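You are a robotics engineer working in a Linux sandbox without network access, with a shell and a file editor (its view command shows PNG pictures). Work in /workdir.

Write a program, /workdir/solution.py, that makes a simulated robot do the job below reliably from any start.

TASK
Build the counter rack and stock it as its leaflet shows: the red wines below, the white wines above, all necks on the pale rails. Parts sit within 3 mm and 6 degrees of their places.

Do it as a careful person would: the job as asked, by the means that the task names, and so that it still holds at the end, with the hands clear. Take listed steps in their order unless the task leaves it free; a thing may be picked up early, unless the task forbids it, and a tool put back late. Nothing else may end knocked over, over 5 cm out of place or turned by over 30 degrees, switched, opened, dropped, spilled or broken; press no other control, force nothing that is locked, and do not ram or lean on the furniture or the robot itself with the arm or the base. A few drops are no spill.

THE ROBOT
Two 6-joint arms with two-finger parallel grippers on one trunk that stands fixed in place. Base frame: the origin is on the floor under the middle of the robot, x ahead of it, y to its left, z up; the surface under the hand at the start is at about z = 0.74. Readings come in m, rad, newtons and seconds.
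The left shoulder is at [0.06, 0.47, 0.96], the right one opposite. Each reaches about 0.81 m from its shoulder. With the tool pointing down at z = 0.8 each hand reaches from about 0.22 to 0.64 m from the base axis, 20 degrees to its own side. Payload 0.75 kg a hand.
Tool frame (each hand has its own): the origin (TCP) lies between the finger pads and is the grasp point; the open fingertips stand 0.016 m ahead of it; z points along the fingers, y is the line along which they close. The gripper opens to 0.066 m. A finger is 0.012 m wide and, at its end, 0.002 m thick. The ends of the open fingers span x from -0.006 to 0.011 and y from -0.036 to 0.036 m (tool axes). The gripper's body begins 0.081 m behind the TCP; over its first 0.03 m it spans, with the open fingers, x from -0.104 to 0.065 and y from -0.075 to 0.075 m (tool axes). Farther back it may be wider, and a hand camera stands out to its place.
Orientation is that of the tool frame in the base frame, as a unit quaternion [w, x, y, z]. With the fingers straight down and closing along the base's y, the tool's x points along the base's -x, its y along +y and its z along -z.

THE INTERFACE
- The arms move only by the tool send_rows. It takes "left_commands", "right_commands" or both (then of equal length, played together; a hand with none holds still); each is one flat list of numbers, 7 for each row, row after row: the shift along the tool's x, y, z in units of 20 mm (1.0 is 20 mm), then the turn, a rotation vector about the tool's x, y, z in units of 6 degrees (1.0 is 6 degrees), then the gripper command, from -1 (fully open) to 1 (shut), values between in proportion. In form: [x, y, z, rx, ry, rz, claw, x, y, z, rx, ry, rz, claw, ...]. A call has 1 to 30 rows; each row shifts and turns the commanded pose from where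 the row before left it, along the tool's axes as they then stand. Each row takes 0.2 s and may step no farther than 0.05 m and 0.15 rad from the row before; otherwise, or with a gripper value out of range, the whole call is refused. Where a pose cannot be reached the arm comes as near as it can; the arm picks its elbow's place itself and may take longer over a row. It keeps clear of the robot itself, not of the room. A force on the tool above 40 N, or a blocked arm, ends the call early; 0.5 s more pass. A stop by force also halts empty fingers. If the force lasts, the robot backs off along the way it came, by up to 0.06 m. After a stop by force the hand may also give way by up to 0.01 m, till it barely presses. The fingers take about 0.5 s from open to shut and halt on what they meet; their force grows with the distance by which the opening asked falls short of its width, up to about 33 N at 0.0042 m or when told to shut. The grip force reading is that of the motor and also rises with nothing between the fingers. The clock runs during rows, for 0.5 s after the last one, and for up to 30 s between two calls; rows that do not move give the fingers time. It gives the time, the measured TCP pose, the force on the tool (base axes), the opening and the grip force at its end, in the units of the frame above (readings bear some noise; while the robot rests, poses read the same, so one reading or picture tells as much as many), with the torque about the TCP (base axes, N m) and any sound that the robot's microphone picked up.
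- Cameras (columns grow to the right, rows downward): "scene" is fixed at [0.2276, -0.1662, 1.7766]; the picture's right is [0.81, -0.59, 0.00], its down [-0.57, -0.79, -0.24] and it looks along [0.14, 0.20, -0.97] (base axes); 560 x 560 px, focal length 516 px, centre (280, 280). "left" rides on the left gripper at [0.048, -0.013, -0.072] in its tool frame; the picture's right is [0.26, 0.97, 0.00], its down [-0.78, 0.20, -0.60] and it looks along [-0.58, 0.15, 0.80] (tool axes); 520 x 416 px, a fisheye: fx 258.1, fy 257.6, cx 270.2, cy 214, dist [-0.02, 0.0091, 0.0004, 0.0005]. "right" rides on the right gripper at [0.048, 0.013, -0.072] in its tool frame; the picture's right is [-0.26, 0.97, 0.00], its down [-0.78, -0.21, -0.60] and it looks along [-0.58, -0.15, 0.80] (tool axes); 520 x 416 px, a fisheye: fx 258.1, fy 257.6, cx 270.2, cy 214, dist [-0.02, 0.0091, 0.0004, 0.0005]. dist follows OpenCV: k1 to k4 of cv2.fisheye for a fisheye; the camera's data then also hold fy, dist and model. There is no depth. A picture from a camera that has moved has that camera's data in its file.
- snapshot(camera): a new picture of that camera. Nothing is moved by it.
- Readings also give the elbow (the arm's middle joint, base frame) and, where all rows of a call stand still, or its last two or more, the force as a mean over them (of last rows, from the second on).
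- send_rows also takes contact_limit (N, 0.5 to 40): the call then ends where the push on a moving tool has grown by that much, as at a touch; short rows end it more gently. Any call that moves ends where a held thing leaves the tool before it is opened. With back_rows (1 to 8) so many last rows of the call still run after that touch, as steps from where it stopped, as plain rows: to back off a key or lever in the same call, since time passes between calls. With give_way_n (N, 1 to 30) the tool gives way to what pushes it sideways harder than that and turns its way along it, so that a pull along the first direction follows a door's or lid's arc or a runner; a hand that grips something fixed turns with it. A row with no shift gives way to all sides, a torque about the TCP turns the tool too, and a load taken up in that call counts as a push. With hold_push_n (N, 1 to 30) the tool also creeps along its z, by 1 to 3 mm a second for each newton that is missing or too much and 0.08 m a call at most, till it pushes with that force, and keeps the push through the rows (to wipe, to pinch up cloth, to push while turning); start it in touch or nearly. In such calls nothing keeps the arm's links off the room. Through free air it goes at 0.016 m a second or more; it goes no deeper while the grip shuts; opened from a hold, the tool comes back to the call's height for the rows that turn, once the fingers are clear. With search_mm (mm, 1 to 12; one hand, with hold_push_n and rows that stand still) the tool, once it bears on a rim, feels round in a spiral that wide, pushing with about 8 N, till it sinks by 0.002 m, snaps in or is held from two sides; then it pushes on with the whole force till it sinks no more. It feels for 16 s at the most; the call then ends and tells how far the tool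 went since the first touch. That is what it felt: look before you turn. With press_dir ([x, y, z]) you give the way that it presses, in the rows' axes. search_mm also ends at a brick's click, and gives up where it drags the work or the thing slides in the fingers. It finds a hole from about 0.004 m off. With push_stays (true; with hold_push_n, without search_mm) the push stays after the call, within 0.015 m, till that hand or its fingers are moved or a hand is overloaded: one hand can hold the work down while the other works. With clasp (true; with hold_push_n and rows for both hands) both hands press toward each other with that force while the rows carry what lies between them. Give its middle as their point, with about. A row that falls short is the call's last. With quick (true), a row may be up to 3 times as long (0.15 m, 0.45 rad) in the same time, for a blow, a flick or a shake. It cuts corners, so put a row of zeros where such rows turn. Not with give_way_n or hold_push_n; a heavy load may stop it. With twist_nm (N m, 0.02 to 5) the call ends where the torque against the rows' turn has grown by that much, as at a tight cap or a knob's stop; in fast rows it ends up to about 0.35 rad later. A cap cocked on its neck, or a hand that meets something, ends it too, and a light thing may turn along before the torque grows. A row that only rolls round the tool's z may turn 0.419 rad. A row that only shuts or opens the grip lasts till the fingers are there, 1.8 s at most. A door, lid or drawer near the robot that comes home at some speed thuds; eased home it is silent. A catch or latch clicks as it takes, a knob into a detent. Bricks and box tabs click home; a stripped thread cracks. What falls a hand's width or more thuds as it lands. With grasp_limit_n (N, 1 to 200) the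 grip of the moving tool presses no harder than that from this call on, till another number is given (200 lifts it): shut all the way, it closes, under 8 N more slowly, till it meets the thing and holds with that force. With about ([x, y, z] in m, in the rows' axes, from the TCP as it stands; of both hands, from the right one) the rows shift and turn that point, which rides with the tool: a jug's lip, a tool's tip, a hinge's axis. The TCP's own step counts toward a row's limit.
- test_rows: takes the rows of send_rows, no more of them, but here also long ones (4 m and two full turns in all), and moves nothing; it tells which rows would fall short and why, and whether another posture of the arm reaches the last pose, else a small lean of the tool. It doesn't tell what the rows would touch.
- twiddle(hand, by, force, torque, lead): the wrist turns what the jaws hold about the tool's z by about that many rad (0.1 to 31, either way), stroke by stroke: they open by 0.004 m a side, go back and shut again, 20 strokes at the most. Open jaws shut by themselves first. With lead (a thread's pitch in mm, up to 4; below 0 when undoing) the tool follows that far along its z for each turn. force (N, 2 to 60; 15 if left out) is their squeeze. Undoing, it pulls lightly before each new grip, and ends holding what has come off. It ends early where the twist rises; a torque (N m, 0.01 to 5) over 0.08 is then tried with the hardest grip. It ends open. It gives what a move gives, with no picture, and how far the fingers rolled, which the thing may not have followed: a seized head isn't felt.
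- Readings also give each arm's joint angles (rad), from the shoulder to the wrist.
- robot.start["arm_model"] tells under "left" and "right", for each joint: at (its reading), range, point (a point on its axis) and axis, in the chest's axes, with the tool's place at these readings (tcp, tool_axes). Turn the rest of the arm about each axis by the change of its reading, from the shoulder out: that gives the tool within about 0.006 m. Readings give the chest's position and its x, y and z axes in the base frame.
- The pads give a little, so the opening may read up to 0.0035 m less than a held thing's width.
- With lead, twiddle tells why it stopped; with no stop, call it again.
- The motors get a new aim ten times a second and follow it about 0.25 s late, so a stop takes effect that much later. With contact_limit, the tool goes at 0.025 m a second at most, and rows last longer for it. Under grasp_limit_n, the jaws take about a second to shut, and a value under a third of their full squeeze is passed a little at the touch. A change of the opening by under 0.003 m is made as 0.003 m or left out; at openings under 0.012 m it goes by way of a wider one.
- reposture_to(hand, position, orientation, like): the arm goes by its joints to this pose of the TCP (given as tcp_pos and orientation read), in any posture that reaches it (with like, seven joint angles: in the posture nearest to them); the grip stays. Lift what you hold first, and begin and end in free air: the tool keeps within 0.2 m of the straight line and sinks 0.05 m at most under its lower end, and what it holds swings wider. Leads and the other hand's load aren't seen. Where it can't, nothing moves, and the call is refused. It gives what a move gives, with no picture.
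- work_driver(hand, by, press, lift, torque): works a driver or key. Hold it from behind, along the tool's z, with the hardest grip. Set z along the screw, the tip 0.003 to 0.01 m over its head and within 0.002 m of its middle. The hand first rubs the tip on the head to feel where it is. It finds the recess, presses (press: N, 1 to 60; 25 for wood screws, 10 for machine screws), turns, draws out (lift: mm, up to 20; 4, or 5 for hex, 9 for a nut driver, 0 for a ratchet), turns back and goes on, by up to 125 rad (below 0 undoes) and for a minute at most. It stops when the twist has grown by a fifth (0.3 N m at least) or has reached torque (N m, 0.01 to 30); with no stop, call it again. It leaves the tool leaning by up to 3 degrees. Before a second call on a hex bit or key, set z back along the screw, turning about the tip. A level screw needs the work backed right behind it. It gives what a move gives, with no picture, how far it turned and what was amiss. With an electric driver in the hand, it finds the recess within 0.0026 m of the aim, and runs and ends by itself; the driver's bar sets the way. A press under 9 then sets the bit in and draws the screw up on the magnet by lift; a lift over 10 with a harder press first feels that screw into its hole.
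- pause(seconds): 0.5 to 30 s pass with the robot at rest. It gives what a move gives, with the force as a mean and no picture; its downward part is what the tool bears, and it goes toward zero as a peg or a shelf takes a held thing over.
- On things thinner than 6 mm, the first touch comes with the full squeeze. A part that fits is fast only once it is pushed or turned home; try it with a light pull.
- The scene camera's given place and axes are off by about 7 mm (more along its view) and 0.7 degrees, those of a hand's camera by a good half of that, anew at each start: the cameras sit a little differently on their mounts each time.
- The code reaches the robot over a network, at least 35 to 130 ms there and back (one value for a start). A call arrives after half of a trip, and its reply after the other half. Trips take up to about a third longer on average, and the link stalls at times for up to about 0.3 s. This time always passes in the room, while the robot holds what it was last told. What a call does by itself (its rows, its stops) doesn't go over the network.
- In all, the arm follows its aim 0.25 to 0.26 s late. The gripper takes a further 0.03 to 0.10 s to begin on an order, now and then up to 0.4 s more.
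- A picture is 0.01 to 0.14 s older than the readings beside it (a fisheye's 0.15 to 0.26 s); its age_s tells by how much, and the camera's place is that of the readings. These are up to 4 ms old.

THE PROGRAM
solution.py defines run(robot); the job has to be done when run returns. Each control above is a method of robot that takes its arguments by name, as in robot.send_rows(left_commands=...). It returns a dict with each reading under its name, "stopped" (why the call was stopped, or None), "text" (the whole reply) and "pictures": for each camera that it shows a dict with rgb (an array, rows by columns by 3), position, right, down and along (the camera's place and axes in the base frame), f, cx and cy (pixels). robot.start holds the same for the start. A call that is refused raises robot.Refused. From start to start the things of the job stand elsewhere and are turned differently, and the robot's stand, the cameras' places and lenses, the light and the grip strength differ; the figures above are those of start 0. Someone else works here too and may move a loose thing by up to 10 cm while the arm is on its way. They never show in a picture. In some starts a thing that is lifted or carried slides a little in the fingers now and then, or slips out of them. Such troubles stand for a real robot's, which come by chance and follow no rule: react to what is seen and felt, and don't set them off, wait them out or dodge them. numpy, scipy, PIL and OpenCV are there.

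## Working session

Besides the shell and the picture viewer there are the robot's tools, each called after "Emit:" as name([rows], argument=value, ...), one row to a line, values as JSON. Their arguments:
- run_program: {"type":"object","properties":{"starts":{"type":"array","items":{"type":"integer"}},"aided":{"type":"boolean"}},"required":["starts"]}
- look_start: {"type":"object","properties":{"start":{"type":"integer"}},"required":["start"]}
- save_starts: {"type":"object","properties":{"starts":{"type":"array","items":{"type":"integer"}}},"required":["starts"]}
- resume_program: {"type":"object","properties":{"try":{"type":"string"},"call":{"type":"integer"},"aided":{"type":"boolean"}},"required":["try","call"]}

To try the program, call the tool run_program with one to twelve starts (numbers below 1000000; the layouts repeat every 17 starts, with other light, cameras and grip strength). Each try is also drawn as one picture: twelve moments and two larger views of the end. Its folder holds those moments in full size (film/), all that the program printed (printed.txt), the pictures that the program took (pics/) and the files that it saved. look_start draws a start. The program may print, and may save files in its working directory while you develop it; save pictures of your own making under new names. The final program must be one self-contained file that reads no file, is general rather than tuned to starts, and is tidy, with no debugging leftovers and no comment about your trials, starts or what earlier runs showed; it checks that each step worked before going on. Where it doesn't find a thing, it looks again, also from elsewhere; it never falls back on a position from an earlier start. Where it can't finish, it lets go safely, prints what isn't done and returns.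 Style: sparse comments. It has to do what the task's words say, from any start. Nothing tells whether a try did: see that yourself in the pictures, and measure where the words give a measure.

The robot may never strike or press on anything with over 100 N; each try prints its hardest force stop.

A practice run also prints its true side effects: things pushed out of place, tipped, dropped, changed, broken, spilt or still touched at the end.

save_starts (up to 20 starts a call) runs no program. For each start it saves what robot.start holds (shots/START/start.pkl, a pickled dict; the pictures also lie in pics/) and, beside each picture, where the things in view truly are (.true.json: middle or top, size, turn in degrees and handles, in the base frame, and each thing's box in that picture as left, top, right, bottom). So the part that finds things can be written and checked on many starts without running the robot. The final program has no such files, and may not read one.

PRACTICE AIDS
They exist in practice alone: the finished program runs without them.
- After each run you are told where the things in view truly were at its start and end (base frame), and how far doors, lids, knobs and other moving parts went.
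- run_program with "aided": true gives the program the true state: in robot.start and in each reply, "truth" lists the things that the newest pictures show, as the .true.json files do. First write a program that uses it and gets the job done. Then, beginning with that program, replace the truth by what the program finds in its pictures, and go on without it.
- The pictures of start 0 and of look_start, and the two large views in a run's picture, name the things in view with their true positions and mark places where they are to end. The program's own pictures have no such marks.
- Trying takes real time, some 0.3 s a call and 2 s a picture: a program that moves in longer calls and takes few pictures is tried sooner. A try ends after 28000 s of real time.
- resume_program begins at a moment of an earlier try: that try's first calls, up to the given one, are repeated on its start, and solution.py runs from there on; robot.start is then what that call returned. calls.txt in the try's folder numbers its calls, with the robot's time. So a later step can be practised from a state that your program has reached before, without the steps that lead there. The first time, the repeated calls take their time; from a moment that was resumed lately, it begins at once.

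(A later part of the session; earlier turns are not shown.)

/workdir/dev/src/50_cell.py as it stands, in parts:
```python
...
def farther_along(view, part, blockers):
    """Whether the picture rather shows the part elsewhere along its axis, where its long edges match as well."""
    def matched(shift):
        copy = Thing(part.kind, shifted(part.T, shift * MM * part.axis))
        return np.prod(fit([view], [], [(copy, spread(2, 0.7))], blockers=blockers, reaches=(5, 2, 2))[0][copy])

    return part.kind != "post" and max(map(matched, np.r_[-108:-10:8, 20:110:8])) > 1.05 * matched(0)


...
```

```bash
cd /workdir; sed -i 's/np.r_\[-108:-10:8, 20:110:8\]/np.r_[-108:-18:8, 20:110:8]/' dev/src/50_cell.py; dev/build.sh final; awk 'length>120{print FILENAME": "FNR}' solution.py; cat dev/src/50_cell.py dev/src/70_job.py
```

```text
# ---------------------------------------------------------------- what stands where

# Where a hand looks from: x and y (to its own side) from the board's middle, its turn and its tilt.
STATIONS = ((-0.1, 0.1, -40, -5), (0.06, 0.12, -30, 20), (0.08, 0.32, 0, 15), (-0.05, 0.33, -15, -10))
YAWS = np.arange(-45, 45, 3) * DEG
WIDENINGS = (1.0, 1.5, 2.5, 4.0)
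PLAIN_SIGHT = 105  # edge samples that it takes to tell that the base has moved


def clearance(P, things):
    """How far each point is from the parts, and from the board, the table and the robot's platform."""
    below = np.minimum(P[..., 2] - TABLE_Z, np.maximum(P[..., 0] - PLATFORM[0], P[..., 2] - PLATFORM[1]))
    around = np.ones(P.shape[:-1])
    for thing in things:
        near = (np.abs(local(thing.T, P)) < thing.shape.half + 40 * MM).all(-1)
        if near.any():
            gaps = below if thing.kind == "board" else around
            gaps[near] = np.minimum(gaps[near], thing.distance(P[near]) - 5 * MM * (thing.kind in ("leaflet", "hand")))
    return around, below


def shown(mark, least, enough=60):
    """Whether enough of a thing's edges were matched, if enough were in sight to tell."""
    share, count = mark
    return share > least or count < enough


def grade(part, marks):
    """Its share of matched edges, allowing for the faint outline of glass."""
    return marks[part][0] + 0.08 * (part.kind in BOTTLES)


def farther_along(view, part, blockers):
    """Whether the picture rather shows the part elsewhere along its axis, where its long edges match as well."""
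    def matched(shift):
        copy = Thing(part.kind, shifted(part.T, shift * MM * part.axis))
        return np.prod(fit([view], [], [(copy, spread(2, 0.7))], blockers=blockers, reaches=(5, 2, 2))[0][copy])

    return part.kind != "post" and max(map(matched, np.r_[-108:-18:8, 20:110:8])) > 1.05 * matched(0)


def levelled(thing):
    """Its turn as it would rest on a flat top."""
    R = thing.T[:3, :3]
    if isinstance(thing.shape, Turned) and abs(R[2, 2]) < 0.7:
        return rz(np.arctan2(R[1, 2], R[0, 2])) @ LYING
    k = np.abs(R[2]).argmax()
    return swing(R[:, k] * np.sign(R[2, k]), EZ) @ R


class Cell:
    """The robot's picture of the work place. Its frame is tied to the work board."""

    def __init__(self, robot):
        self.robot = robot
        self.arms = [Arm(robot, "left"), Arm(robot, "right")]
        self.board = self.base = self.leaflet = self.scene_pose = None
        self.parts, self.shunned = [], []
        self.surveys = 0

    def things(self, but=None):
        return [thing for thing in [self.board, self.base, self.leaflet] + self.parts if thing and thing is not but]

    def place(self, slot):
        return self.base.T @ slot.pose

    def occupant(self, slot):
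        return next((part for part in self.parts if part.seat is slot), None)

    def rack(self):
        return [self.base] + [part for part in self.parts if part.seat]

    def other(self, arm):
        return self.arms[arm is self.arms[0]]

    def other_hand(self, arm):
        other = self.other(arm)
        return Thing("hand", other.rough_pose(other.q), Hand(other.width))

    def snapshot(self, camera):
        return View(self.robot.snapshot(camera=camera)["pictures"][camera])

    def without_arms(self, view):
        for arm in self.arms:
            for P in arm.limbs(arm.q):
                view.cover(view.usable, P, 4)
        return view

    @staticmethod
    def without_fingers(view, arm):
        for side in (1, -1):
            finger = (FINGER_POINTS + arm.width / 2 * EY) * (1, side, 1)
            view.cover(view.usable, apply(view.T @ inv(arm.mount), finger), 3)
        return view

    def park(self, arm):
        turn = rz(0.8 * arm.side)
        q = arm.chain.solve(frame(arm.chain.shoulder + turn @ (0.27, 0, 0.08), turn @ DOWN))
        if np.abs(arm.q - q).max() > 0.1:
            if self.parts:
                self.route(arm, arm.pose_at(q))
            elif arm.q[2] < 0.5:
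                arm.reposture(q)
            else:
                arm.sweep([q])

    def route(self, arm, goal):
        """Takes the hand to the pose by the lowest clear way."""
        start, last = arm.T, arm.joints_for(goal)
        things = self.things(arm.held) + [self.other_hand(arm)]
        P = hand_points(max(arm.width, arm.opening))[::2]
        if arm.held:
            P = np.vstack([P, apply(arm.hold, arm.held.shape.skin[::3])])
        options = []
        for height in min(start[2, 3], goal[2, 3]) + np.arange(0, 0.28, 0.025):
            stations = [arm.joints_for(arm.within_reach(shifted(T, (height - T[2, 3]) * EZ)))
                        for T in (start, goal) if height > T[2, 3] + 5 * MM] + [last]
            path = np.vstack([np.linspace(a, b, int(np.abs(b - a).max() / 0.04) + 2)
                              for a, b in zip([arm.q] + stations, stations)])
            points = apply(np.array([arm.rough_pose(q) for q in path]), P)
            gaps = np.minimum(*clearance(points, things)).min(1)
            wanted = np.min([gaps[end] - 2 * MM + 0.3 * norm(points - points[end]).max(1) for end in (0, -1)], 0)
            options.append(((gaps - np.minimum(wanted, 25 * MM)).min(), stations))
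            if options[-1][0] >= 0:
                break
        spare, stations = max(options, key=lambda option: option[0])
        if spare < -15 * MM:
            raise Trouble("no clear way for the %s arm" % arm.name)
        arm.sweep(stations)

    def slack_of(self, thing):
        if thing is self.base:
            return spread((0.5, 0.5, 0.1), (0.02, 0.02, 0.2))
        if thing is self.leaflet:
            return spread((2, 2, 1), (0.1, 0.4, 0.5))
        return spread((0.5, 0.5, 0.2), 0.2) if thing.seat else rest_spread(thing, self.board, 1.2)

    def tidy(self, thing):
        """Corrects a measured pose by what bears the thing: its seat or a flat top."""
        if thing.seat:
            T = self.place(thing.seat)
            thing.T = shifted(T, local(T, thing.p)[2] * T[:3, 2] * (thing.kind in BOTTLES))
        elif thing is not self.leaflet:
            T = frame(thing.p, levelled(thing))
            P = apply(T, thing.shape.skin)
            floor = ground(self.board, P[P[:, 2] < P[:, 2].min() + 3 * MM])
            T = shifted(T, (floor.max() - P[:, 2].min()) * EZ)
            change = norm(T[:3, 3] - thing.p) + thing.shape.half.max() * angle(thing.axis, Thing(thing.kind, T).axis)
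            near = change < 3.5 * MM and (thing.kind not in RAILS or norm(twist(T, thing.T)[3:]) < 6 * DEG)
            if np.ptp(floor) == 0 and (near or thing.p[2] < T[2, 3]):
                thing.T = T

    def match(self, arm, view, T, C, focus, doubt, attempt, rack_moved):
        """One try at fitting a hand's picture, from the tool's pose T with the covariance C; later tries seek wider.

        Gives each thing's mark and its copy in the pose found, and the covariance of the camera's pose.
        """
        widen, pivot = WIDENINGS[attempt], T[:3, 3]
        standing, screens = self.things(arm.held), [self.other_hand(arm)]
        copies = {thing: Thing(thing.kind, thing.T) for thing in standing}
        riding = [(Thing("fingers", T, Fingers(arm.width)), np.zeros((6, 6)))]
        if arm.held:
            held = Thing(arm.held.kind, T @ arm.hold)
            S = doubt if focus is arm.held else spread((0.6, 0.2, 0.6), (0.4, 0.8, 0.4), T[:3, :3])
            riding.append((held, levered(S * widen ** 1.7, held.p - apply(T, PAD))))
        riders = [thing for thing, _ in riding]
        view.T, S = T @ arm.mount, 1.4 * widen * root(C)
        for scale in (1, 0.3) if norm(S[:3]).max() > 8 * MM else (1,):
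            back = -hunt([view], list(copies.values()), riders + screens, scale * S, pivot, attempt)
            for thing in riders + [view]:
                thing.T = twisted(thing.T, back, pivot)
        loose = [(copies[thing], doubt * widen if thing is focus else self.slack_of(thing)) for thing in standing[1:]]
        groups = [([thing], S_thing) for thing, S_thing in loose + riding[1:] if thing in riders + [copies.get(focus)]]
        rack = [copies[thing] for thing in self.rack()]
        if rack_moved:
            groups.insert(0, (rack, widen * spread((1.5, 1.5, 0), (0, 0, 0.7))))
        for group, S_group in groups:
            others = [thing for thing in riders + screens + list(copies.values()) if thing not in group]
            d, middle = hunt([view], group, others, S_group, group[0].p, attempt), group[0].p
            for thing in group:
                thing.T = twisted(thing.T, d, middle)
        marks, covariances = fit([view], [copies[self.board]], loose, riding, screens, S, pivot, (5, 3, 2), rack[1:])
        if arm.held:
            copies[arm.held] = held
        return {thing: marks[copy] for thing, copy in copies.items()}, copies, covariances[0]

    def register(self, arm, view, q, travel, focus=None, doubt=None):
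        """Fits a hand's picture to the things, and learns from it where they and the tool are.

        The thing in focus, standing or held, may be off by the spread doubt.
        Gives each thing's mark: its share of matched edges and their number.
        """
        T, C = arm.calibration.predict(q, arm.load, travel)
        standing, leeway = self.things(arm.held), root(C[:3, :3] + (2 * MM) ** 2 * np.eye(3))
        trials = []
        for attempt in range(len(WIDENINGS)):
            rack_moved = attempt > 0 and not trials[0][-1]
            marks, copies, covariance = self.match(arm, view, T, C, focus, doubt, attempt, rack_moved)
            shares, counts = np.array([marks[thing] for thing in standing]).T
            grades = [shares @ counts / (counts.sum() + 10)]
            grades += [grade(part, marks) for part in {focus, arm.held} if part]
            base_fits = shown(marks[self.base], 0.38, PLAIN_SIGHT)
            # A part that someone has moved must not drag the camera along.
            jump = np.linalg.solve(leeway, twist(T, view.T @ inv(arm.mount))[:3])
            dragged = norm(jump) > 4 and marks[self.board][0] < 0.4
            score = sum(grades) + 0.3 * base_fits - dragged - 0.06 * attempt
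            trials.append((score, marks, copies, view.T, covariance, base_fits))
            if min(grades) > 0.46 and base_fits and not dragged:
                break
        _, marks, copies, view.T, C, _ = max(trials, key=lambda trial: trial[0])
        shares, counts = np.array([marks[thing] for thing in standing]).T
        if shares @ counts < 0.22 * (counts.sum() + 30):
            return None
        tool = view.T @ inv(arm.mount)
        arm.calibration.add(q, arm.load, travel, tool, C)
        for thing, copy in copies.items():
            if marks[thing][0] > 0.3:
                thing.T = copy.T
                if thing is arm.held:
                    arm.hold = inv(tool) @ copy.T
        for thing in standing[1:]:
            self.tidy(thing)
        return marks

    def look(self, arm, focus=None, doubt=None):
        """Makes sure that the rack, the thing in focus and the held one are where they are thought to be."""
        view = self.snapshot(arm.name)
        marks = self.register(arm, view, arm.q, arm.travel, focus, doubt)
        if marks is None:
            raise Trouble("the %s hand's picture does not match the work place" % arm.name)
        if not shown(marks[self.base], 0.27) or not all(shown(marks[thing], 0.12) for thing in self.rack()):
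            raise Trouble("the rack is not as it was")
        self.without_fingers(view, arm)
        for part in {focus, arm.held} - {None}:
            lying = part not in [arm.held for arm in self.arms]
            if grade(part, marks) < 0.38 or lying and farther_along(view, part, self.things(part)):
                if lying:
                    self.parts.remove(part)
                raise Trouble("the %s part is not where it should be" % part.kind)

    def find_board(self):
        views = [self.without_arms(self.snapshot("scene"))]
        views += [self.without_fingers(self.snapshot(arm.name), arm) for arm in self.arms]
        for arm in self.arms:
            arm.calibration = Calibration(arm.chain)
            self.park(arm)
        views += [self.without_arms(self.snapshot("scene"))] * 2
        places = grid(np.arange(0.28, 0.66, 0.015), np.arange(-0.35, 0.355, 0.015), [BOARD_Z])
        T = find_sheet(views, felt_tone, BOARD_HALF, frames(places, [rz(a) for a in YAWS]), 0.5)
        near = frames(grid(*[np.arange(-48, 49, 4) * MM] * 2, [0]), [rz(a) for a in np.arange(-6, 7) * DEG])
        seen = find_sheet([views[0], views[-1]], felt_tone, BOARD_HALF, T @ near)
        self.board = Thing("board", frame((T[:3, 3] + seen[:3, 3]) / 2, seen[:3, :3]))
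        self.base = Thing("base", self.board.T @ frame(BASE_X * EX))
        self.scene_pose = self.board.T @ inv(seen) @ views[0].T

    def overview(self):
        """The scene camera's picture, if it can be matched to the board."""
        view = self.without_arms(self.snapshot("scene"))
        fixed, pivot = [self.board, self.base], self.board.p
        S = spread((8, 8, 15), (0.7, 0.7, 2))
        options = []
        for seed in range(4):
            view.T = self.scene_pose
            view.T = twisted(view.T, -hunt([view], fixed, self.parts, S * (0.2, 1, 1, 2)[seed], pivot, seed), pivot)
            marks, _ = fit([view], fixed, blockers=self.parts, camera=S, pivot=pivot)
            options.append((sum(share * min(count / 60, 1) for share, count in marks.values()), view.T))
        grade, view.T = max(options, key=lambda option: option[0])
        if grade < 0.8:
            return []
        self.scene_pose = view.T
        return [view]

    def tour(self, arm):
        """The hand's pictures of its side of the board; each survey looks from other places."""
        rng = np.random.default_rng(self.surveys)
        shots, arm.opening = [], FULL_WIDTH
        for station in STATIONS:
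            x, y, turn, tilt = station + min(self.surveys, 1) * rng.uniform(-1, 1, 4) * (0.04, 0.04, 25, 6)
            T = arm.within_reach(frame(self.board.p + (x, arm.side * y, 0.23),
                                       rz(arm.side * turn * DEG) @ ry(-tilt * DEG) @ DOWN))
            if self.parts:
                self.route(arm, T)
            else:
                arm.sweep([arm.joints_for(T)])
            shots.append((self.snapshot(arm.name), arm.q, arm.travel))
        if not arm.calibration.records:
            arm.mount = find_mount([view for view, _, _ in shots], arm.mount, arm.width)
        views = []
        for shot in shots + shots:
            if shot[0] not in views and self.register(arm, *shot):
                views.append(shot[0])
        self.park(arm)
        return [self.without_fingers(view, arm) for view in views]

    def find_leaflet(self, views):
        places = grid(np.arange(0.55, 0.95, 0.01), np.arange(-0.35, 0.355, 0.015),
                      [TABLE_Z + LEAFLET_HALF[0] * np.sin(LEAFLET_LEAN)])
< truncated lines 300-435 >
...than give, which keeps the push at a few newtons."""
        aim = self.mouth + 1 * MM
        while aim > 0 and self.height > RESTING:
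            aim = max(min(self.height - STEP, aim - 2.3 * MM), 0)
            self.step(aim, 0.4 * (aim == 0))
            if self.height - aim > give + 2.5 * MM * self.entered:
                return
        for push in (1.1, 1.8):
            before = self.height
            if before > RESTING:
                self.step(0, push)
            if self.height > before - 0.3 * MM:
                return

    def insert(self):
        """Brings pins and holes together; each miss tells where the hole is not."""
        rng = np.random.default_rng(0)
        holes = (rng.normal(0, 0.7, (1500, 1, 2)) + rng.normal(0, 0.35, (1500, len(self.leads), 2))) * MM
        odds, choices = np.ones(len(holes)), grid(*[np.arange(-5, 6) * 0.5 * MM] * 2, [0])

        def caught(at):
            return 0.02 + 0.9 / (1 + np.exp((norm(holes - at[..., :2]) - 0.9 * CATCH) / (0.35 * MM)))

        for attempt in range(9):
            self.line_up(3)
            lined = self.off
            self.sink(5.5 * MM if len(self.leads) == 1 else 3.6 * MM)
            if self.height < (1.3 + 0.25 * attempt) * MM and self.askew < 1 + 0.1 * attempt:
                return
            tried = caught((lined + self.aside) / 2)
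            odds *= np.where(self.off[:, 2] < self.mouth - 2 * MM, tried, 1 - tried).prod(1)
            self.aside = choices[(caught(choices[:, None, None]).prod(-1) @ odds).argmax()]
        raise Trouble("the %s part does not go in" % self.part.kind)

    def lay(self, exact):
        for attempt in range(4):
            self.line_up(1 + 2 * exact)
            self.sink(5 * MM)
            off = self.off.mean(0)
            if off[2] > (4.5 if exact else 7) * MM:
                raise Trouble("the %s part does not come to rest" % self.part.kind)
            if not exact or abs(off @ self.part.axis) < (1.0 + 0.2 * attempt) * MM:
                return


# ---------------------------------------------------------------- the job

ROUNDS = 18
SLID = 2.8 * MM  # a bottle that is seen farther off along its axis is laid anew
PATIENCE = 5  # times that the same trouble may come without progress


def off_place(part, T):
    """How far the part is from the pose, along the pose's axes, and the angle that matters for its kind."""
    turn = angle(part.axis, Thing(part.kind, T).axis)
    if part.kind not in BOTTLES:
        turn = min(turn, np.pi - turn)
    if part.kind in RAILS:
        turn = max(turn, angle(part.T[:3, 2], T[:3, 2]) / 3)
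    return local(T, part.p), turn


class Job:
    def __init__(self, robot):
        self.cell = Cell(robot)

    def ghosts(self, slots):
        return [Thing(slot.kind, self.cell.place(slot)) for slot in slots if not self.cell.occupant(slot)]

    def judge(self, part, along):
        """Notes the slot in which the part sits, as last seen. A bottle may lie off by so much along its axis."""
        part.seat = None
        for slot in SLOTS:
            if slot.kind == part.kind and not self.cell.occupant(slot):
                off, turn = off_place(part, self.cell.place(slot))
                if (norm(off[:2]) < 4 * MM and abs(off[2]) < (along if part.kind in BOTTLES else 4 * MM)
                        and turn < (5 if part.kind == "post" else 2.5) * DEG):
                    part.seat = slot
        self.cell.tidy(part)

    def take(self, move, giver=None):
        """Grips and lifts the part. Gives False, with the hand empty, if this grip has no room after all."""
        cell, arm, part = self.cell, move.arm, move.part

        def above(height):
            T = part.T @ move.approach
            return shifted(T, height * way_out(T))

        def look(doubt):
            cell.look(arm, part, spread(doubt, 0.5 * doubt) if giver else rest_spread(part, cell.board, doubt))

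        if not giver:
            cell.park(cell.other(arm))
        arm.opening = opening_for(move.span)
        cell.route(arm, above(HOVER))
        for doubt in (3.5, 1.5):
            look(doubt)
            if norm(twist(arm.T, above(HOVER)) * (1, 1, 0.3, 0.1, 0.1, 0.1)) < 3 * MM:
                break
            arm.glide(above(HOVER))
        cell.shunned.append(above(0))
        if closeness(above(1 * MM), move.span - 2 * MM, part, cell.things(part)) > move.cost + HARD:
            return False
        arm.glide(above(22 * MM))
        arm.settle(above(20 * MM), np.array([2, 2, 5]) * MM, 2)
        arm.glide(above(4 * MM))
        look(1.5)
        arm.settle(above(0), np.array([1.0, 1.0, 1.5]) * MM, 3)
        seen = inv(arm.T) @ part.T @ move.approach
        if seen[2, 3] > 3.5 * MM:
            arm.glide(above(HOVER))
            return False
        if move.span > move.width + 4 * MM:
            arm.grip(opening_for(move.width))
        arm.grip(0)
        if not -6 * MM < arm.width - move.width < 9 * MM:
            raise Trouble("the fingers missed the %s part" % part.kind)
        arm.held, arm.grasp, part.seat = part, arm.width, None
        slant = twist(move.grip, move.approach)[3:] @ EY * (part.kind in RAILS)
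        d = twist(frame(PAD), seen @ frame(PAD)) * (1, 0, 1, 0, 1, 0)
        arm.hold = twisted(inv(move.grip), d, PAD) @ frame(R=ry(-slant / 2))
        if giver:
            self.let_go(giver)
            cell.park(giver)
        else:
            arm.glide(shifted(arm.T, 0.8 * HOVER * EZ), step=5 * MM)
        S = spread((1.2, 0.3, 1.2), (1, 2, 1), arm.T[:3, :3])
        S[3:] += np.outer((arm.T @ arm.hold)[:3, 1], np.r_[0, 0, 0, 0, 0, slant / 2])
        cell.look(arm, part, S)
        cell.shunned.pop()
        return True

    def let_go(self, arm):
        arm.held = None
        arm.grip(opening_for(arm.width + 2 * MM))
        arm.glide(shifted(arm.T, HOVER * way_out(arm.T)))

    def put(self, move, slot=None):
        """Sets the held part into the slot, or lays it down where the move ends."""
        cell, arm, part = self.cell, move.arm, move.part
        pinned = part.kind not in BOTTLES if slot else part.kind == "post" and abs(move.stop[2, 2]) > 0.9
        descent = Descent(cell, move, pinned)
        cell.shunned.append(descent.tool(0))
        cell.route(arm, descent.tool(descent.mouth + 32 * MM))
        descent.look(1.2, 2)
        if pinned:
            descent.insert()
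        else:
            descent.lay(bool(slot))
        cell.shunned.pop()
        part.T = descent.end if slot or pinned else frame(move.end[:3, 3], levelled(Thing(part.kind, move.end)))
        self.let_go(arm)
        cell.look(arm, part, spread(1.2, 1) if slot or pinned else rest_spread(part, cell.board, 4))
        if slot:
            self.judge(part, SLID)

    def detour(self, part, slot, first):
        """The best first leg of a way to the slot, and the other hand's move if it has to take the part over.

        first gives the move that brings the part to a stop.
        """
        cell = self.cell
        fitting = slot or min((other for other in SLOTS if other.kind == part.kind),
                              key=lambda other: norm(cell.place(other)[:3, 3] - part.p))
        goal = Stance(cell, part, cell.place(fitting), "seat")
        options = [(np.inf, None, None)]
        for T in free_places(cell, part, cell.things(part) + self.ghosts(SLOTS), False, 40):
            move = first(T, "lay")
            if move.cost < np.inf:
                onward = Move(cell.arms, Stance(cell, part, T, "take"), goal).cost
                options.append((move.cost + min(onward, 100), move, None))
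        if slot and part.kind in RAILS and min(option[0] for option in options) > 2 * HARD:
            for T in free_places(cell, part, cell.things(part), True, 150):
                move = first(T, "pass")
                if move.cost < np.inf:
                    things = cell.things(part) + [Thing("hand", T @ move.grip, Hand(move.width))]
                    onward = Move([cell.other(move.arm)], Stance(cell, part, T, "pass", things=things), goal)
                    options.append((move.cost + onward.cost, move, onward))
        return min(options, key=lambda option: option[0])

    def away(self, part, slot):
        cell = self.cell
        source = Stance(cell, part, part.T, "take")
        return self.detour(part, slot, lambda T, purpose: Move(cell.arms, source, Stance(cell, part, T, purpose)))

    def deliver(self, arm, slot):
        """Brings the held part to the slot, or as far as it can get as it is held. With no slot, lays it down."""
        cell, part = self.cell, arm.held

        def first(T, purpose):
            return Move([arm], Stance(cell, part, T, purpose, Grips([(inv(arm.hold), arm.width, 0)])))

        if slot:
            move = first(cell.place(slot), "seat")
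            if move.cost < np.inf:
                return self.put(move, slot)
        _, move, onward = self.detour(part, slot, first)
        if not move:
            raise Trouble("no place to lay the %s part down" % part.kind)
        if not onward:
            return self.put(move)
        cell.route(arm, move.end @ move.grip)
        cell.look(arm, part, spread(1.2, 1.5))
        if not (self.take(onward, arm) or self.take(onward, arm)):
            raise Trouble("the %s hand can't take the %s part over" % (onward.arm.name, part.kind))
        self.deliver(onward.arm, slot)

    def choose(self, step):
        """The next part to take, by its move, and the slot it is meant for."""
        cell = self.cell
        loose = [part for part in cell.parts if not part.seat and any(slot.kind == part.kind for slot in step)]
        empty = [slot for slot in step if not cell.occupant(slot)]
        for part in cell.parts:
            if not part.seat and clearance(apply(part.T, part.shape.skin), self.ghosts(step))[0].min() < 15 * MM:
                if part in loose:
                    loose = [part]
                    break
                move = self.away(part, None)[1]
                if move:
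                    return move, None
        sources = {part: Stance(cell, part, part.T, "take") for part in loose}
        moves = {(part, slot): Move(cell.arms, sources[part], Stance(cell, part, cell.place(slot), "seat"))
                 for part in loose for slot in empty if part.kind == slot.kind}
        if not moves:
            raise Trouble("a %s part is not to be found" % empty[0].kind)
        pairings = [[pair for pair in zip(order, empty) if pair in moves]
                    for order in itertools.permutations(loose + [None] * (len(empty) - len(loose)))]
        pairs = min(pairings, key=lambda pairing: sum(min(moves[pair].cost, CRAMPED) - 1000 for pair in pairing))
        easy = [pair for pair in pairs if moves[pair].cost < EASY]
        part, slot = (max if easy else min)(easy or pairs, key=lambda pair: moves[pair].cost)
        options = [(moves[part, slot].cost, moves[part, slot])]
        for sitter in [] if easy else [other for other in cell.parts if other.seat in step and other.kind == part.kind]:
            shift = Move(cell.arms, Stance(cell, sitter, sitter.T, "take"),
                         Stance(cell, sitter, cell.place(slot), "seat"))
            things = [thing for thing in cell.things(part) if thing is not sitter] + self.ghosts([slot])
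            refill = Move(cell.arms, sources[part], Stance(cell, part, cell.place(sitter.seat), "seat", things=things))
            options.append((shift.cost + refill.cost + 2, shift))
        if min(cost for cost, _ in options) > HARD:
            cost, move, _ = self.away(part, slot)
            options.append((cost + 4, move))
        cost, move = min(options, key=lambda option: option[0])
        if cost < np.inf:
            return move, slot
        neighbours = {other: other.distance(part.spine(1)).min() for other in cell.parts
                      if other is not part and not other.seat}
        for other in sorted(neighbours, key=neighbours.get):
            move = self.away(other, None)[1] if neighbours[other] < 60 * MM else None
            if move:
                return move, None
        raise Trouble("a %s part is out of reach" % part.kind)

    def covered(self):
        """How many steps lie under rails or bottles by now."""
        return max([k for k in (2, 3) if any(map(self.cell.occupant, STEPS[k]))], default=0)

    def open_step(self):
        """The first step with an empty slot that is not covered."""
        return next((step for step in STEPS[self.covered():] if not all(map(self.cell.occupant, step))), None)

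    def free_hands(self):
        """Lays down whatever is still held and lifts the open hands."""
        cell = self.cell
        for arm in cell.arms:
            for attempt in range(4):
                try:
                    if arm.held and not arm.emptied:
                        arm.grip(0)
                    if arm.emptied:
                        cell.parts.remove(arm.held)
                        arm.held = None
                    if arm.held and attempt < 2:
                        arm.glide(shifted(arm.T, 25 * MM * EZ))
                        self.deliver(arm, None)
                    if arm.held:
                        skin = apply(arm.T @ arm.hold, arm.held.shape.skin)
                        gap = np.minimum(*clearance(skin, cell.things(arm.held))).min()
                        arm.glide(shifted(arm.T, -gap * EZ), free=False)
                    if arm.T[2, 3] < BOARD_Z + 0.2 or arm.held:
                        self.let_go(arm)
                    break
                except Trouble as trouble:
                    print(trouble)

    def round(self):
        """Looks everything over and works on till the next look is due. Tells whether there was nothing to do."""
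        self.cell.survey()
        slid = 4 * MM if self.covered() else SLID
        for part in self.cell.parts:
            self.judge(part, slid if part.seat else 1.5 * MM)
        first = self.open_step()
        for _ in range(2 * len(SLOTS)):
            step = self.open_step()
            # The rails shut the reds in, so a look is due before them.
            if not step or step is STEPS[2] and step is not first:
                break
            move, slot = self.choose(step)
            if self.take(move):
                self.deliver(move.arm, slot)
        return not first

    def work(self):
        troubles = []
        for _ in range(ROUNDS):
            try:
                if self.round():
                    break
            except Trouble as trouble:
                print(trouble)
                self.free_hands()
                troubles.append((str(trouble), len(self.cell.rack())))
                if troubles.count(troubles[-1]) >= PATIENCE:
                    break
        left = [slot.kind for slot in SLOTS if not self.cell.occupant(slot)]
        print("not done, still to be set: " + ", ".join(left) if left else "the rack is built and stocked")


def run(robot):
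    Job(robot).work()
```

Emit:
run_program(starts=[312,313,314,315,316,317,318,319,320,321,322,323])

```text
start 312: the program ran to its end; ended at 635 s after 385 calls; force stops 0; side effects: none; picture: runs/047_start312/film.png
truly, at the start (base frame, m): brass rack post middle [0.537, 0.329, 0.785], turned -44.0 degrees; brass rack post middle [0.286, -0.002, 0.775], turned -156.0 degrees; brass rack post middle [0.37, -0.14, 0.785], turned 24.0 degrees; brass rack post middle [0.637, -0.166, 0.775], turned 108.0 degrees; pale neck rail middle [0.584, -0.125, 0.764], turned -90.0 degrees; dark body rail middle [0.64, 0.028, 0.76], turned 95.0 degrees; sealed red quarter bottle middle [0.415, 0.245, 0.775], turned 90.0 degrees; sealed red quarter bottle middle [0.415, 0.333, 0.775], turned 90.0 degrees; sealed white quarter bottle middle [0.415, -0.245, 0.775], turned 90.0 degrees; sealed white quarter bottle middle [0.415, -0.333, 0.775], turned 90.0 degrees; bottle rack base middle [0.419, 0.0, 0.77], turned -90.0 degrees; counter rack work board middle [0.459, 0.0, 0.751], turned -90.0 degrees; counter rack leaflet middle [0.815, -0.09, 0.873], turned -97.0 degrees
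truly, at the end (base frame, m): brass rack post middle [0.361, 0.089, 0.812], turned -83.0 degrees; brass rack post middle [0.476, 0.089, 0.812], turned 133.0 degrees; brass rack post middle [0.361, -0.089, 0.812], turned -14.0 degrees; brass rack post middle [0.477, -0.089, 0.812], turned 171.0 degrees; pale neck rail middle [0.361, 0.001, 0.849], turned -90.0 degrees; dark body rail middle [0.681, -0.043, 0.754], turned 97.0 degrees; sealed red quarter bottle middle [0.417, 0.036, 0.796], turned 90.0 degrees; sealed red quarter bottle middle [0.417, -0.036, 0.796], turned 90.0 degrees; sealed white quarter bottle middle [0.415, -0.245, 0.775], turned 90.0 degrees; sealed white quarter bottle middle [0.415, -0.333, 0.775], turned 90.0 degrees; chocolate carton middle [0.384, 0.745, 0.75], turned -90.0 degrees; sealed tea tin middle [0.504, 0.745, 0.751], turned -90.0 degrees
the dark part is not where it should be
a dark part is out of reach
a dark part is out of reach
a dark part is out of reach
a dark part is out of reach
a dark part is out of reach
not done, still to be set: dark, white, white

start 313: the program ran to its end; ended at 624 s after 434 calls; force stops 0; side effects: none; picture: runs/047_start313/film.png
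truly, at the start (base frame, m): brass rack post middle [0.27, -0.07, 0.785], turned -159.0 degrees; brass rack post middle [0.5, -0.279, 0.785], turned -174.0 degrees; brass rack post middle [0.266, -0.169, 0.785], turned 2.0 degrees; brass rack post middle [0.49, -0.026, 0.785], turned 12.0 degrees; pale neck rail middle [0.582, -0.354, 0.763], turned -65.0 degrees; dark body rail middle [0.581, -0.042, 0.762], turned 100.0 degrees; sealed red quarter bottle middle [0.365, 0.095, 0.775], turned 90.0 degrees; sealed red quarter bottle middle [0.365, 0.183, 0.775], turned 90.0 degrees; sealed white quarter bottle middle [0.365, -0.395, 0.775], turned 90.0 degrees; sealed white quarter bottle middle [0.365, -0.483, 0.775], turned 90.0 degrees; bottle rack base middle [0.369, -0.15, 0.77], turned -90.0 degrees; counter rack work board middle [0.409, -0.15, 0.751], turned -90.0 degrees
truly, at the end (base frame, m): brass rack post middle [0.312, -0.062, 0.812], turned -142.0 degrees; brass rack post middle [0.427, -0.24, 0.812], turned -49.0 degrees; brass rack post middle [0.427, -0.062, 0.812], turned 76.0 degrees; pale neck rail middle [0.312, -0.151, 0.849], turned 90.0 degrees; dark body rail middle [0.427, -0.15, 0.849], turned 90.0 degrees; sealed red quarter bottle middle [0.368, -0.186, 0.796], turned 90.0 degrees; sealed red quarter bottle middle [0.368, -0.115, 0.796], turned 90.0 degrees; sealed white quarter bottle middle [0.368, -0.186, 0.869], turned 90.0 degrees; sealed white quarter bottle middle [0.367, -0.114, 0.869], turned 90.0 degrees; chocolate carton middle [0.334, 0.595, 0.75], turned -90.0 degrees; sealed tea tin middle [0.454, 0.595, 0.751], turned -90.0 degrees
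the rack is built and stocked

start 314: the program ran to its end; ended at 543 s after 392 calls; force stops 0; side effects: none; picture: runs/047_start314/film.png
truly, at the start (base frame, m): brass rack post middle [0.598, 0.026, 0.752], turned -62.0 degrees; brass rack post middle [0.428, -0.399, 0.775], turned -103.0 degrees; brass rack post middle [0.533, -0.074, 0.785], turned -153.0 degrees; brass rack post middle [0.485, -0.142, 0.785], turned -171.0 degrees; pale neck rail middle [0.543, -0.228, 0.764], turned 86.0 degrees; dark body rail middle [0.55, 0.139, 0.764], turned 95.0 degrees; sealed red quarter bottle middle [0.365, 0.245, 0.775], turned 90.0 degrees; sealed red quarter bottle middle [0.365, 0.333, 0.775], turned 90.0 degrees; sealed white quarter bottle middle [0.365, -0.245, 0.775], turned 90.0 degrees; sealed white quarter bottle middle [0.365, -0.333, 0.775], turned 90.0 degrees; bottle rack base middle [0.369, 0.0, 0.77], turned -90.0 degrees; counter rack work board middle [0.409, 0.0, 0.751], turned -90.0 degrees
truly, at the end (base frame, m): brass rack post middle [0.427, 0.089, 0.812], turned 128.0 degrees; brass rack post middle [0.427, -0.089, 0.812], turned -119.0 degrees; brass rack post middle [0.312, 0.089, 0.812], turned -98.0 degrees; brass rack post middle [0.312, -0.089, 0.812], turned 166.0 degrees; pale neck rail middle [0.312, 0.0, 0.849], turned 90.0 degrees; dark body rail middle [0.427, 0.0, 0.849], turned 90.0 degrees; sealed red quarter bottle middle [0.368, 0.036, 0.796], turned 90.0 degrees; sealed red quarter bottle middle [0.367, -0.036, 0.796], turned 90.0 degrees; sealed white quarter bottle middle [0.367, -0.036, 0.869], turned 90.0 degrees; sealed white quarter bottle middle [0.367, 0.036, 0.869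], turned 90.0 degrees; chocolate carton middle [0.334, 0.745, 0.75], turned -90.0 degrees; sealed tea tin middle [0.454, 0.745, 0.751], turned -90.0 degrees
the rack is built and stocked

start 315: the program ran to its end; ended at 630 s after 451 calls; force stops 0; side effects: none; picture: runs/047_start315/film.png
truly, at the start (base frame, m): brass rack post middle [0.438, 0.137, 0.785], turned -108.0 degrees; brass rack post middle [0.47, -0.122, 0.785], turned 77.0 degrees; brass rack post middle [0.279, 0.082, 0.785], turned 129.0 degrees; brass rack post middle [0.498, -0.396, 0.785], turned 41.0 degrees; pale neck rail middle [0.534, -0.175, 0.764], turned -90.0 degrees; dark body rail middle [0.555, 0.062, 0.764], turned -70.0 degrees; sealed red quarter bottle middle [0.365, 0.195, 0.775], turned 90.0 degrees; sealed red quarter bottle middle [0.365, 0.283, 0.775], turned 90.0 degrees; sealed white quarter bottle middle [0.365, -0.295, 0.775], turned 90.0 degrees; sealed white quarter bottle middle [0.365, -0.383, 0.775], turned 90.0 degrees; bottle rack base middle [0.369, -0.05, 0.77], turned -90.0 degrees; counter rack work board middle [0.409, -0.05, 0.751], turned -90.0 degrees
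truly, at the end (base frame, m): brass rack post middle [0.311, 0.039, 0.812], turned -124.0 degrees; brass rack post middle [0.426, -0.139, 0.812], turned -154.0 degrees; brass rack post middle [0.426, 0.039, 0.812], turned 150.0 degrees; brass rack post middle [0.312, -0.139, 0.812], turned 139.0 degrees; pale neck rail middle [0.312, -0.05, 0.849], turned 90.0 degrees; dark body rail middle [0.426, -0.05, 0.849], turned -90.0 degrees; sealed red quarter bottle middle [0.367, -0.014, 0.796], turned 90.0 degrees; sealed red quarter bottle middle [0.367, -0.086, 0.796], turned 90.0 degrees; sealed white quarter bottle middle [0.367, -0.086, 0.869], turned 90.0 degrees; sealed white quarter bottle middle [0.367, -0.014, 0.869], turned 90.0 degrees; chocolate carton middle [0.334, 0.695, 0.75], turned -90.0 degrees; sealed tea tin middle [0.454, 0.695, 0.751], turned -90.0 degrees
the rack is built and stocked

start 316: the program ran to its end; ended at 710 s after 508 calls; force stops 0; side effects: none; picture: runs/047_start316/film.png
truly, at the start (base frame, m): brass rack post middle [0.38, 0.143, 0.785], turned -14.0 degrees; brass rack post middle [0.548, -0.083, 0.785], turned 86.0 degrees; brass rack post middle [0.564, 0.234, 0.785], turned -51.0 degrees; brass rack post middle [0.308, -0.065, 0.785], turned -21.0 degrees; pale neck rail middle [0.609, -0.216, 0.764], turned -55.0 degrees; dark body rail middle [0.593, 0.101, 0.764], turned -84.0 degrees; sealed red quarter bottle middle [0.415, 0.195, 0.775], turned 90.0 degrees; sealed red quarter bottle middle [0.415, 0.283, 0.775], turned 90.0 degrees; sealed white quarter bottle middle [0.415, -0.295, 0.775], turned 90.0 degrees; sealed white quarter bottle middle [0.415, -0.383, 0.775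], turned 90.0 degrees; bottle rack base middle [0.419, -0.05, 0.77], turned -90.0 degrees; counter rack work board middle [0.459, -0.05, 0.751], turned -90.0 degrees
truly, at the end (base frame, m): brass rack post middle [0.362, 0.04, 0.812], turned -21.0 degrees; brass rack post middle [0.477, -0.139, 0.812], turned 134.0 degrees; brass rack post middle [0.477, 0.04, 0.812], turned -53.0 degrees; brass rack post middle [0.362, -0.139, 0.812], turned -158.0 degrees; pale neck rail middle [0.362, -0.05, 0.849], turned 90.0 degrees; dark body rail middle [0.477, -0.049, 0.849], turned -90.0 degrees; sealed red quarter bottle middle [0.417, -0.086, 0.796], turned 90.0 degrees; sealed red quarter bottle middle [0.418, -0.014, 0.796], turned 90.0 degrees; sealed white quarter bottle middle [0.418, -0.085, 0.869], turned 90.0 degrees; sealed white quarter bottle middle [0.417, -0.013, 0.869], turned 90.0 degrees; chocolate carton middle [0.384, 0.695, 0.75], turned -90.0 degrees; sealed tea tin middle [0.504, 0.695, 0.751], turned -90.0 degrees
the rack is built and stocked

start 317: the program ran to its end; ended at 666 s after 448 calls; force stops 0; side effects: none; picture: runs/047_start317/film.png
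truly, at the start (base frame, m): brass rack post middle [0.359, -0.165, 0.785], turned 31.0 degrees; brass rack post middle [0.549, 0.017, 0.785], turned -39.0 degrees; brass rack post middle [0.431, 0.131, 0.785], turned -95.0 degrees; brass rack post middle [0.361, -0.421, 0.749], turned -10.0 degrees; pale neck rail middle [0.543, -0.183, 0.764], turned -120.0 degrees; dark body rail middle [0.546, 0.228, 0.764], turned 73.0 degrees; sealed red quarter bottle middle [0.365, 0.245, 0.775], turned 90.0 degrees; sealed red quarter bottle middle [0.365, 0.333, 0.775], turned 90.0 degrees; sealed white quarter bottle middle [0.365, -0.245, 0.775], turned 90.0 degrees; sealed white quarter bottle middle [0.365, -0.333, 0.775], turned 90.0 degrees; bottle rack base middle [0.369, 0.0, 0.77], turned -90.0 degrees; counter rack work board middle [0.409, 0.0, 0.751], turned -90.0 degrees
truly, at the end (base frame, m): brass rack post middle [0.312, -0.089, 0.812], turned 70.0 degrees; brass rack post middle [0.427, 0.089, 0.812], turned -89.0 degrees; brass rack post middle [0.311, 0.089, 0.812], turned -63.0 degrees; brass rack post middle [0.427, -0.089, 0.812], turned -60.0 degrees; pale neck rail middle [0.311, 0.0, 0.849], turned -90.0 degrees; dark body rail middle [0.426, 0.001, 0.849], turned 90.0 degrees; sealed red quarter bottle middle [0.368, 0.036, 0.796], turned 90.0 degrees; sealed red quarter bottle middle [0.368, -0.036, 0.796], turned 90.0 degrees; sealed white quarter bottle middle [0.367, -0.035, 0.869], turned 90.0 degrees; sealed white quarter bottle middle [0.367, 0.037, 0.869], turned 90.0 degrees; chocolate carton middle [0.334, 0.745, 0.75], turned -90.0 degrees; sealed tea tin middle [0.454, 0.745, 0.751], turned -90.0 degrees
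the rack is built and stocked

start 318: the program ran to its end; ended at 614 s after 475 calls; force stops 0; side effects: none; picture: runs/047_start318/film.png
truly, at the start (base frame, m): brass rack post middle [0.493, 0.134, 0.785], turned -129.0 degrees; brass rack post middle [0.421, -0.176, 0.785], turned 143.0 degrees; brass rack post middle [0.573, 0.14, 0.785], turned -174.0 degrees; brass rack post middle [0.26, 0.026, 0.785], turned -124.0 degrees; pale neck rail middle [0.534, -0.125, 0.764], turned -90.0 degrees; dark body rail middle [0.534, 0.125, 0.764], turned -90.0 degrees; sealed red quarter bottle middle [0.365, 0.245, 0.775], turned 90.0 degrees; sealed red quarter bottle middle [0.365, 0.333, 0.775], turned 90.0 degrees; sealed white quarter bottle middle [0.365, -0.245, 0.775], turned 90.0 degrees; sealed white quarter bottle middle [0.365, -0.333, 0.775], turned 90.0 degrees; bottle rack base middle [0.369, 0.0, 0.77], turned -90.0 degrees; counter rack work board middle [0.409, 0.0, 0.751], turned -90.0 degrees
truly, at the end (base frame, m): brass rack post middle [0.427, 0.089, 0.812], turned 158.0 degrees; brass rack post middle [0.427, -0.089, 0.812], turned 150.0 degrees; brass rack post middle [0.312, -0.089, 0.812], turned 155.0 degrees; brass rack post middle [0.312, 0.089, 0.812], turned -4.0 degrees; pale neck rail middle [0.311, 0.0, 0.849], turned -90.0 degrees; dark body rail middle [0.427, 0.0, 0.849], turned -90.0 degrees; sealed red quarter bottle middle [0.368, 0.036, 0.796], turned 90.0 degrees; sealed red quarter bottle middle [0.367, -0.036, 0.796], turned 90.0 degrees; sealed white quarter bottle middle [0.368, -0.036, 0.869], turned 90.0 degrees; sealed white quarter bottle middle [0.366, 0.036, 0.869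], turned 90.0 degrees; chocolate carton middle [0.334, 0.745, 0.75], turned -90.0 degrees; sealed tea tin middle [0.454, 0.745, 0.751], turned -90.0 degrees
the rack is built and stocked

start 319: the program ran to its end; ended at 665 s after 486 calls; force stops 0; side effects: none; picture: runs/047_start319/film.png
truly, at the start (base frame, m): brass rack post middle [0.542, -0.022, 0.785], turned -118.0 degrees; brass rack post middle [0.535, -0.171, 0.785], turned -75.0 degrees; brass rack post middle [0.307, -0.105, 0.785], turned 20.0 degrees; brass rack post middle [0.499, -0.162, 0.785], turned -131.0 degrees; pale neck rail middle [0.584, -0.125, 0.764], turned -90.0 degrees; dark body rail middle [0.584, 0.125, 0.764], turned -90.0 degrees; sealed red quarter bottle middle [0.415, 0.245, 0.775], turned 90.0 degrees; sealed red quarter bottle middle [0.415, 0.333, 0.775], turned 90.0 degrees; sealed white quarter bottle middle [0.415, -0.245, 0.775], turned 90.0 degrees; sealed white quarter bottle middle [0.415, -0.333, 0.775], turned 90.0 degrees; bottle rack base middle [0.419, 0.0, 0.77], turned -90.0 degrees; counter rack work board middle [0.459, 0.0, 0.751], turned -90.0 degrees
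truly, at the end (base frame, m): brass rack post middle [0.362, 0.089, 0.812], turned -69.0 degrees; brass rack post middle [0.362, -0.089, 0.812], turned -2.0 degrees; brass rack post middle [0.477, 0.089, 0.812], turned -7.0 degrees; brass rack post middle [0.477, -0.089, 0.812], turned -98.0 degrees; pale neck rail middle [0.362, 0.0, 0.849], turned -90.0 degrees; dark body rail middle [0.477, 0.0, 0.849], turned -90.0 degrees; sealed red quarter bottle middle [0.418, 0.036, 0.796], turned 90.0 degrees; sealed red quarter bottle middle [0.417, -0.036, 0.796], turned 90.0 degrees; sealed white quarter bottle middle [0.418, -0.036, 0.869], turned 90.0 degrees; sealed white quarter bottle middle [0.418, 0.036, 0.869], turned 90.0 degrees; chocolate carton middle [0.384, 0.745, 0.75], turned -90.0 degrees; sealed tea tin middle [0.504, 0.745, 0.751], turned -90.0 degrees
the rack is built and stocked

start 320: the program ran to its end; ended at 717 s after 529 calls; force stops 0; side effects: none; picture: runs/047_start320/film.png
truly, at the start (base frame, m): brass rack post middle [0.577, 0.234, 0.785], turned 89.0 degrees; brass rack post middle [0.622, -0.146, 0.785], turned 179.0 degrees; brass rack post middle [0.303, -0.082, 0.785], turned -17.0 degrees; brass rack post middle [0.537, -0.329, 0.785], turned -110.0 degrees; pale neck rail middle [0.584, -0.175, 0.764], turned -90.0 degrees; dark body rail middle [0.617, 0.118, 0.764], turned 124.0 degrees; sealed red quarter bottle middle [0.415, 0.195, 0.775], turned 90.0 degrees; sealed red quarter bottle middle [0.415, 0.283, 0.775], turned 90.0 degrees; sealed white quarter bottle middle [0.415, -0.295, 0.775], turned 90.0 degrees; sealed white quarter bottle middle [0.415, -0.383, 0.775], turned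 90.0 degrees; bottle rack base middle [0.419, -0.05, 0.77], turned -90.0 degrees; counter rack work board middle [0.459, -0.05, 0.751], turned -90.0 degrees
truly, at the end (base frame, m): brass rack post middle [0.476, 0.039, 0.812], turned 113.0 degrees; brass rack post middle [0.362, 0.039, 0.812], turned -110.0 degrees; pale neck rail middle [0.362, -0.05, 0.849], turned -90.0 degrees; dark body rail middle [0.477, -0.049, 0.849], turned 90.0 degrees; sealed red quarter bottle middle [0.417, -0.086, 0.796], turned 90.0 degrees; sealed red quarter bottle middle [0.418, -0.014, 0.796], turned 90.0 degrees; sealed white quarter bottle middle [0.417, -0.086, 0.869], turned 90.0 degrees; sealed white quarter bottle middle [0.417, -0.014, 0.869], turned 90.0 degrees; chocolate carton middle [0.384, 0.695, 0.75], turned -90.0 degrees; sealed tea tin middle [0.504, 0.695, 0.751], turned -90.0 degrees
the rack is built and stocked

start 321: the program ran to its end; ended at 652 s after 492 calls; force stops 0; side effects: none; picture: runs/047_start321/film.png
truly, at the start (base frame, m): brass rack post middle [0.499, 0.105, 0.785], turned 170.0 degrees; brass rack post middle [0.324, -0.225, 0.785], turned 25.0 degrees; brass rack post middle [0.303, 0.088, 0.785], turned 10.0 degrees; brass rack post middle [0.302, 0.012, 0.785], turned -171.0 degrees; pale neck rail middle [0.595, -0.082, 0.764], turned 48.0 degrees; dark body rail middle [0.602, 0.167, 0.764], turned -104.0 degrees; sealed red quarter bottle middle [0.415, 0.195, 0.775], turned 90.0 degrees; sealed red quarter bottle middle [0.415, 0.283, 0.775], turned 90.0 degrees; sealed white quarter bottle middle [0.415, -0.295, 0.775], turned 90.0 degrees; sealed white quarter bottle middle [0.415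, -0.383, 0.775], turned 90.0 degrees; bottle rack base middle [0.419, -0.05, 0.77], turned -90.0 degrees; counter rack work board middle [0.459, -0.05, 0.751], turned -90.0 degrees
truly, at the end (base frame, m): brass rack post middle [0.477, 0.039, 0.812], turned 142.0 degrees; brass rack post middle [0.362, -0.139, 0.812], turned 31.0 degrees; brass rack post middle [0.362, 0.039, 0.812], turned 11.0 degrees; brass rack post middle [0.477, -0.14, 0.812], turned 119.0 degrees; pale neck rail middle [0.362, -0.05, 0.849], turned 90.0 degrees; dark body rail middle [0.477, -0.05, 0.849], turned -90.0 degrees; sealed red quarter bottle middle [0.419, -0.086, 0.796], turned 90.0 degrees; sealed red quarter bottle middle [0.418, -0.014, 0.796], turned 90.0 degrees; sealed white quarter bottle middle [0.417, -0.086, 0.869], turned 90.0 degrees; sealed white quarter bottle middle [0.417, -0.014, 0.869], turned 90.0 degrees; chocolate carton middle [0.384, 0.695, 0.75], turned -90.0 degrees; sealed tea tin middle [0.504, 0.695, 0.751], turned -90.0 degrees
the rack is built and stocked

start 322: the program ran to its end; ended at 817 s after 525 calls; force stops 0; side effects: none; picture: runs/047_start322/film.png
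truly, at the start (base frame, m): brass rack post middle [0.308, 0.052, 0.785], turned -14.0 degrees; brass rack post middle [0.404, 0.091, 0.785], turned -154.0 degrees; brass rack post middle [0.406, 0.371, 0.749], turned -180.0 degrees; brass rack post middle [0.544, -0.201, 0.785], turned 4.0 degrees; pale neck rail middle [0.54, -0.064, 0.764], turned -88.0 degrees; dark body rail middle [0.596, 0.131, 0.764], turned 82.0 degrees; sealed red quarter bottle middle [0.415, 0.195, 0.775], turned 90.0 degrees; sealed red quarter bottle middle [0.415, 0.283, 0.775], turned 90.0 degrees; sealed white quarter bottle middle [0.415, -0.295, 0.775], turned 90.0 degrees; sealed white quarter bottle middle [0.415, -0.383, 0.775], turned 90.0 degrees; bottle rack base middle [0.419, -0.05, 0.77], turned -90.0 degrees; counter rack work board middle [0.459, -0.05, 0.751], turned -90.0 degrees
truly, at the end (base frame, m): brass rack post middle [0.478, -0.137, 0.812], turned 24.0 degrees; brass rack post middle [0.363, 0.04, 0.812], turned -159.0 degrees; brass rack post middle [0.478, 0.041, 0.812], turned -79.0 degrees; pale neck rail middle [0.363, -0.049, 0.849], turned -90.0 degrees; dark body rail middle [0.478, -0.048, 0.849], turned 90.0 degrees; sealed red quarter bottle middle [0.419, -0.084, 0.796], turned 90.0 degrees; sealed red quarter bottle middle [0.418, -0.012, 0.796], turned 90.0 degrees; sealed white quarter bottle middle [0.419, -0.084, 0.869], turned 90.0 degrees; sealed white quarter bottle middle [0.418, -0.012, 0.869], turned 90.0 degrees; chocolate carton middle [0.384, 0.695, 0.75], turned -90.0 degrees; sealed tea tin middle [0.504, 0.695, 0.751], turned -90.0 degrees
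the left arm was stopped: the held thing left the tool
the post part is not where it should be
the rack is built and stocked

start 323: the program ran to its end; ended at 571 s after 412 calls; force stops 0; side effects: none; picture: runs/047_start323/film.png
truly, at the start (base frame, m): brass rack post middle [0.272, 0.117, 0.785], turned -86.0 degrees; brass rack post middle [0.485, -0.369, 0.785], turned 18.0 degrees; brass rack post middle [0.582, 0.113, 0.775], turned 65.0 degrees; brass rack post middle [0.529, -0.013, 0.785], turned 148.0 degrees; pale neck rail middle [0.565, -0.146, 0.764], turned -108.0 degrees; dark body rail middle [0.534, 0.125, 0.764], turned -90.0 degrees; sealed red quarter bottle middle [0.365, 0.245, 0.775], turned 90.0 degrees; sealed red quarter bottle middle [0.365, 0.333, 0.775], turned 90.0 degrees; sealed white quarter bottle middle [0.365, -0.245, 0.775], turned 90.0 degrees; sealed white quarter bottle middle [0.365, -0.333, 0.775], turned 90.0 degrees; bottle rack base middle [0.369, 0.0, 0.77], turned -90.0 degrees; counter rack work board middle [0.409, 0.0, 0.751], turned -90.0 degrees
truly, at the end (base frame, m): brass rack post middle [0.427, -0.089, 0.812], turned 112.0 degrees; brass rack post middle [0.312, 0.089, 0.812], turned 164.0 degrees; pale neck rail middle [0.311, 0.001, 0.849], turned -90.0 degrees; dark body rail middle [0.427, 0.0, 0.849], turned -90.0 degrees; sealed red quarter bottle middle [0.368, 0.036, 0.796], turned 90.0 degrees; sealed red quarter bottle middle [0.368, -0.036, 0.796], turned 90.0 degrees; sealed white quarter bottle middle [0.367, -0.036, 0.869], turned 90.0 degrees; sealed white quarter bottle middle [0.366, 0.036, 0.869], turned 90.0 degrees; chocolate carton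 middle [0.334, 0.745, 0.75], turned -90.0 degrees; sealed tea tin middle [0.454, 0.745, 0.751], turned -90.0 degrees
the rack is built and stocked
```

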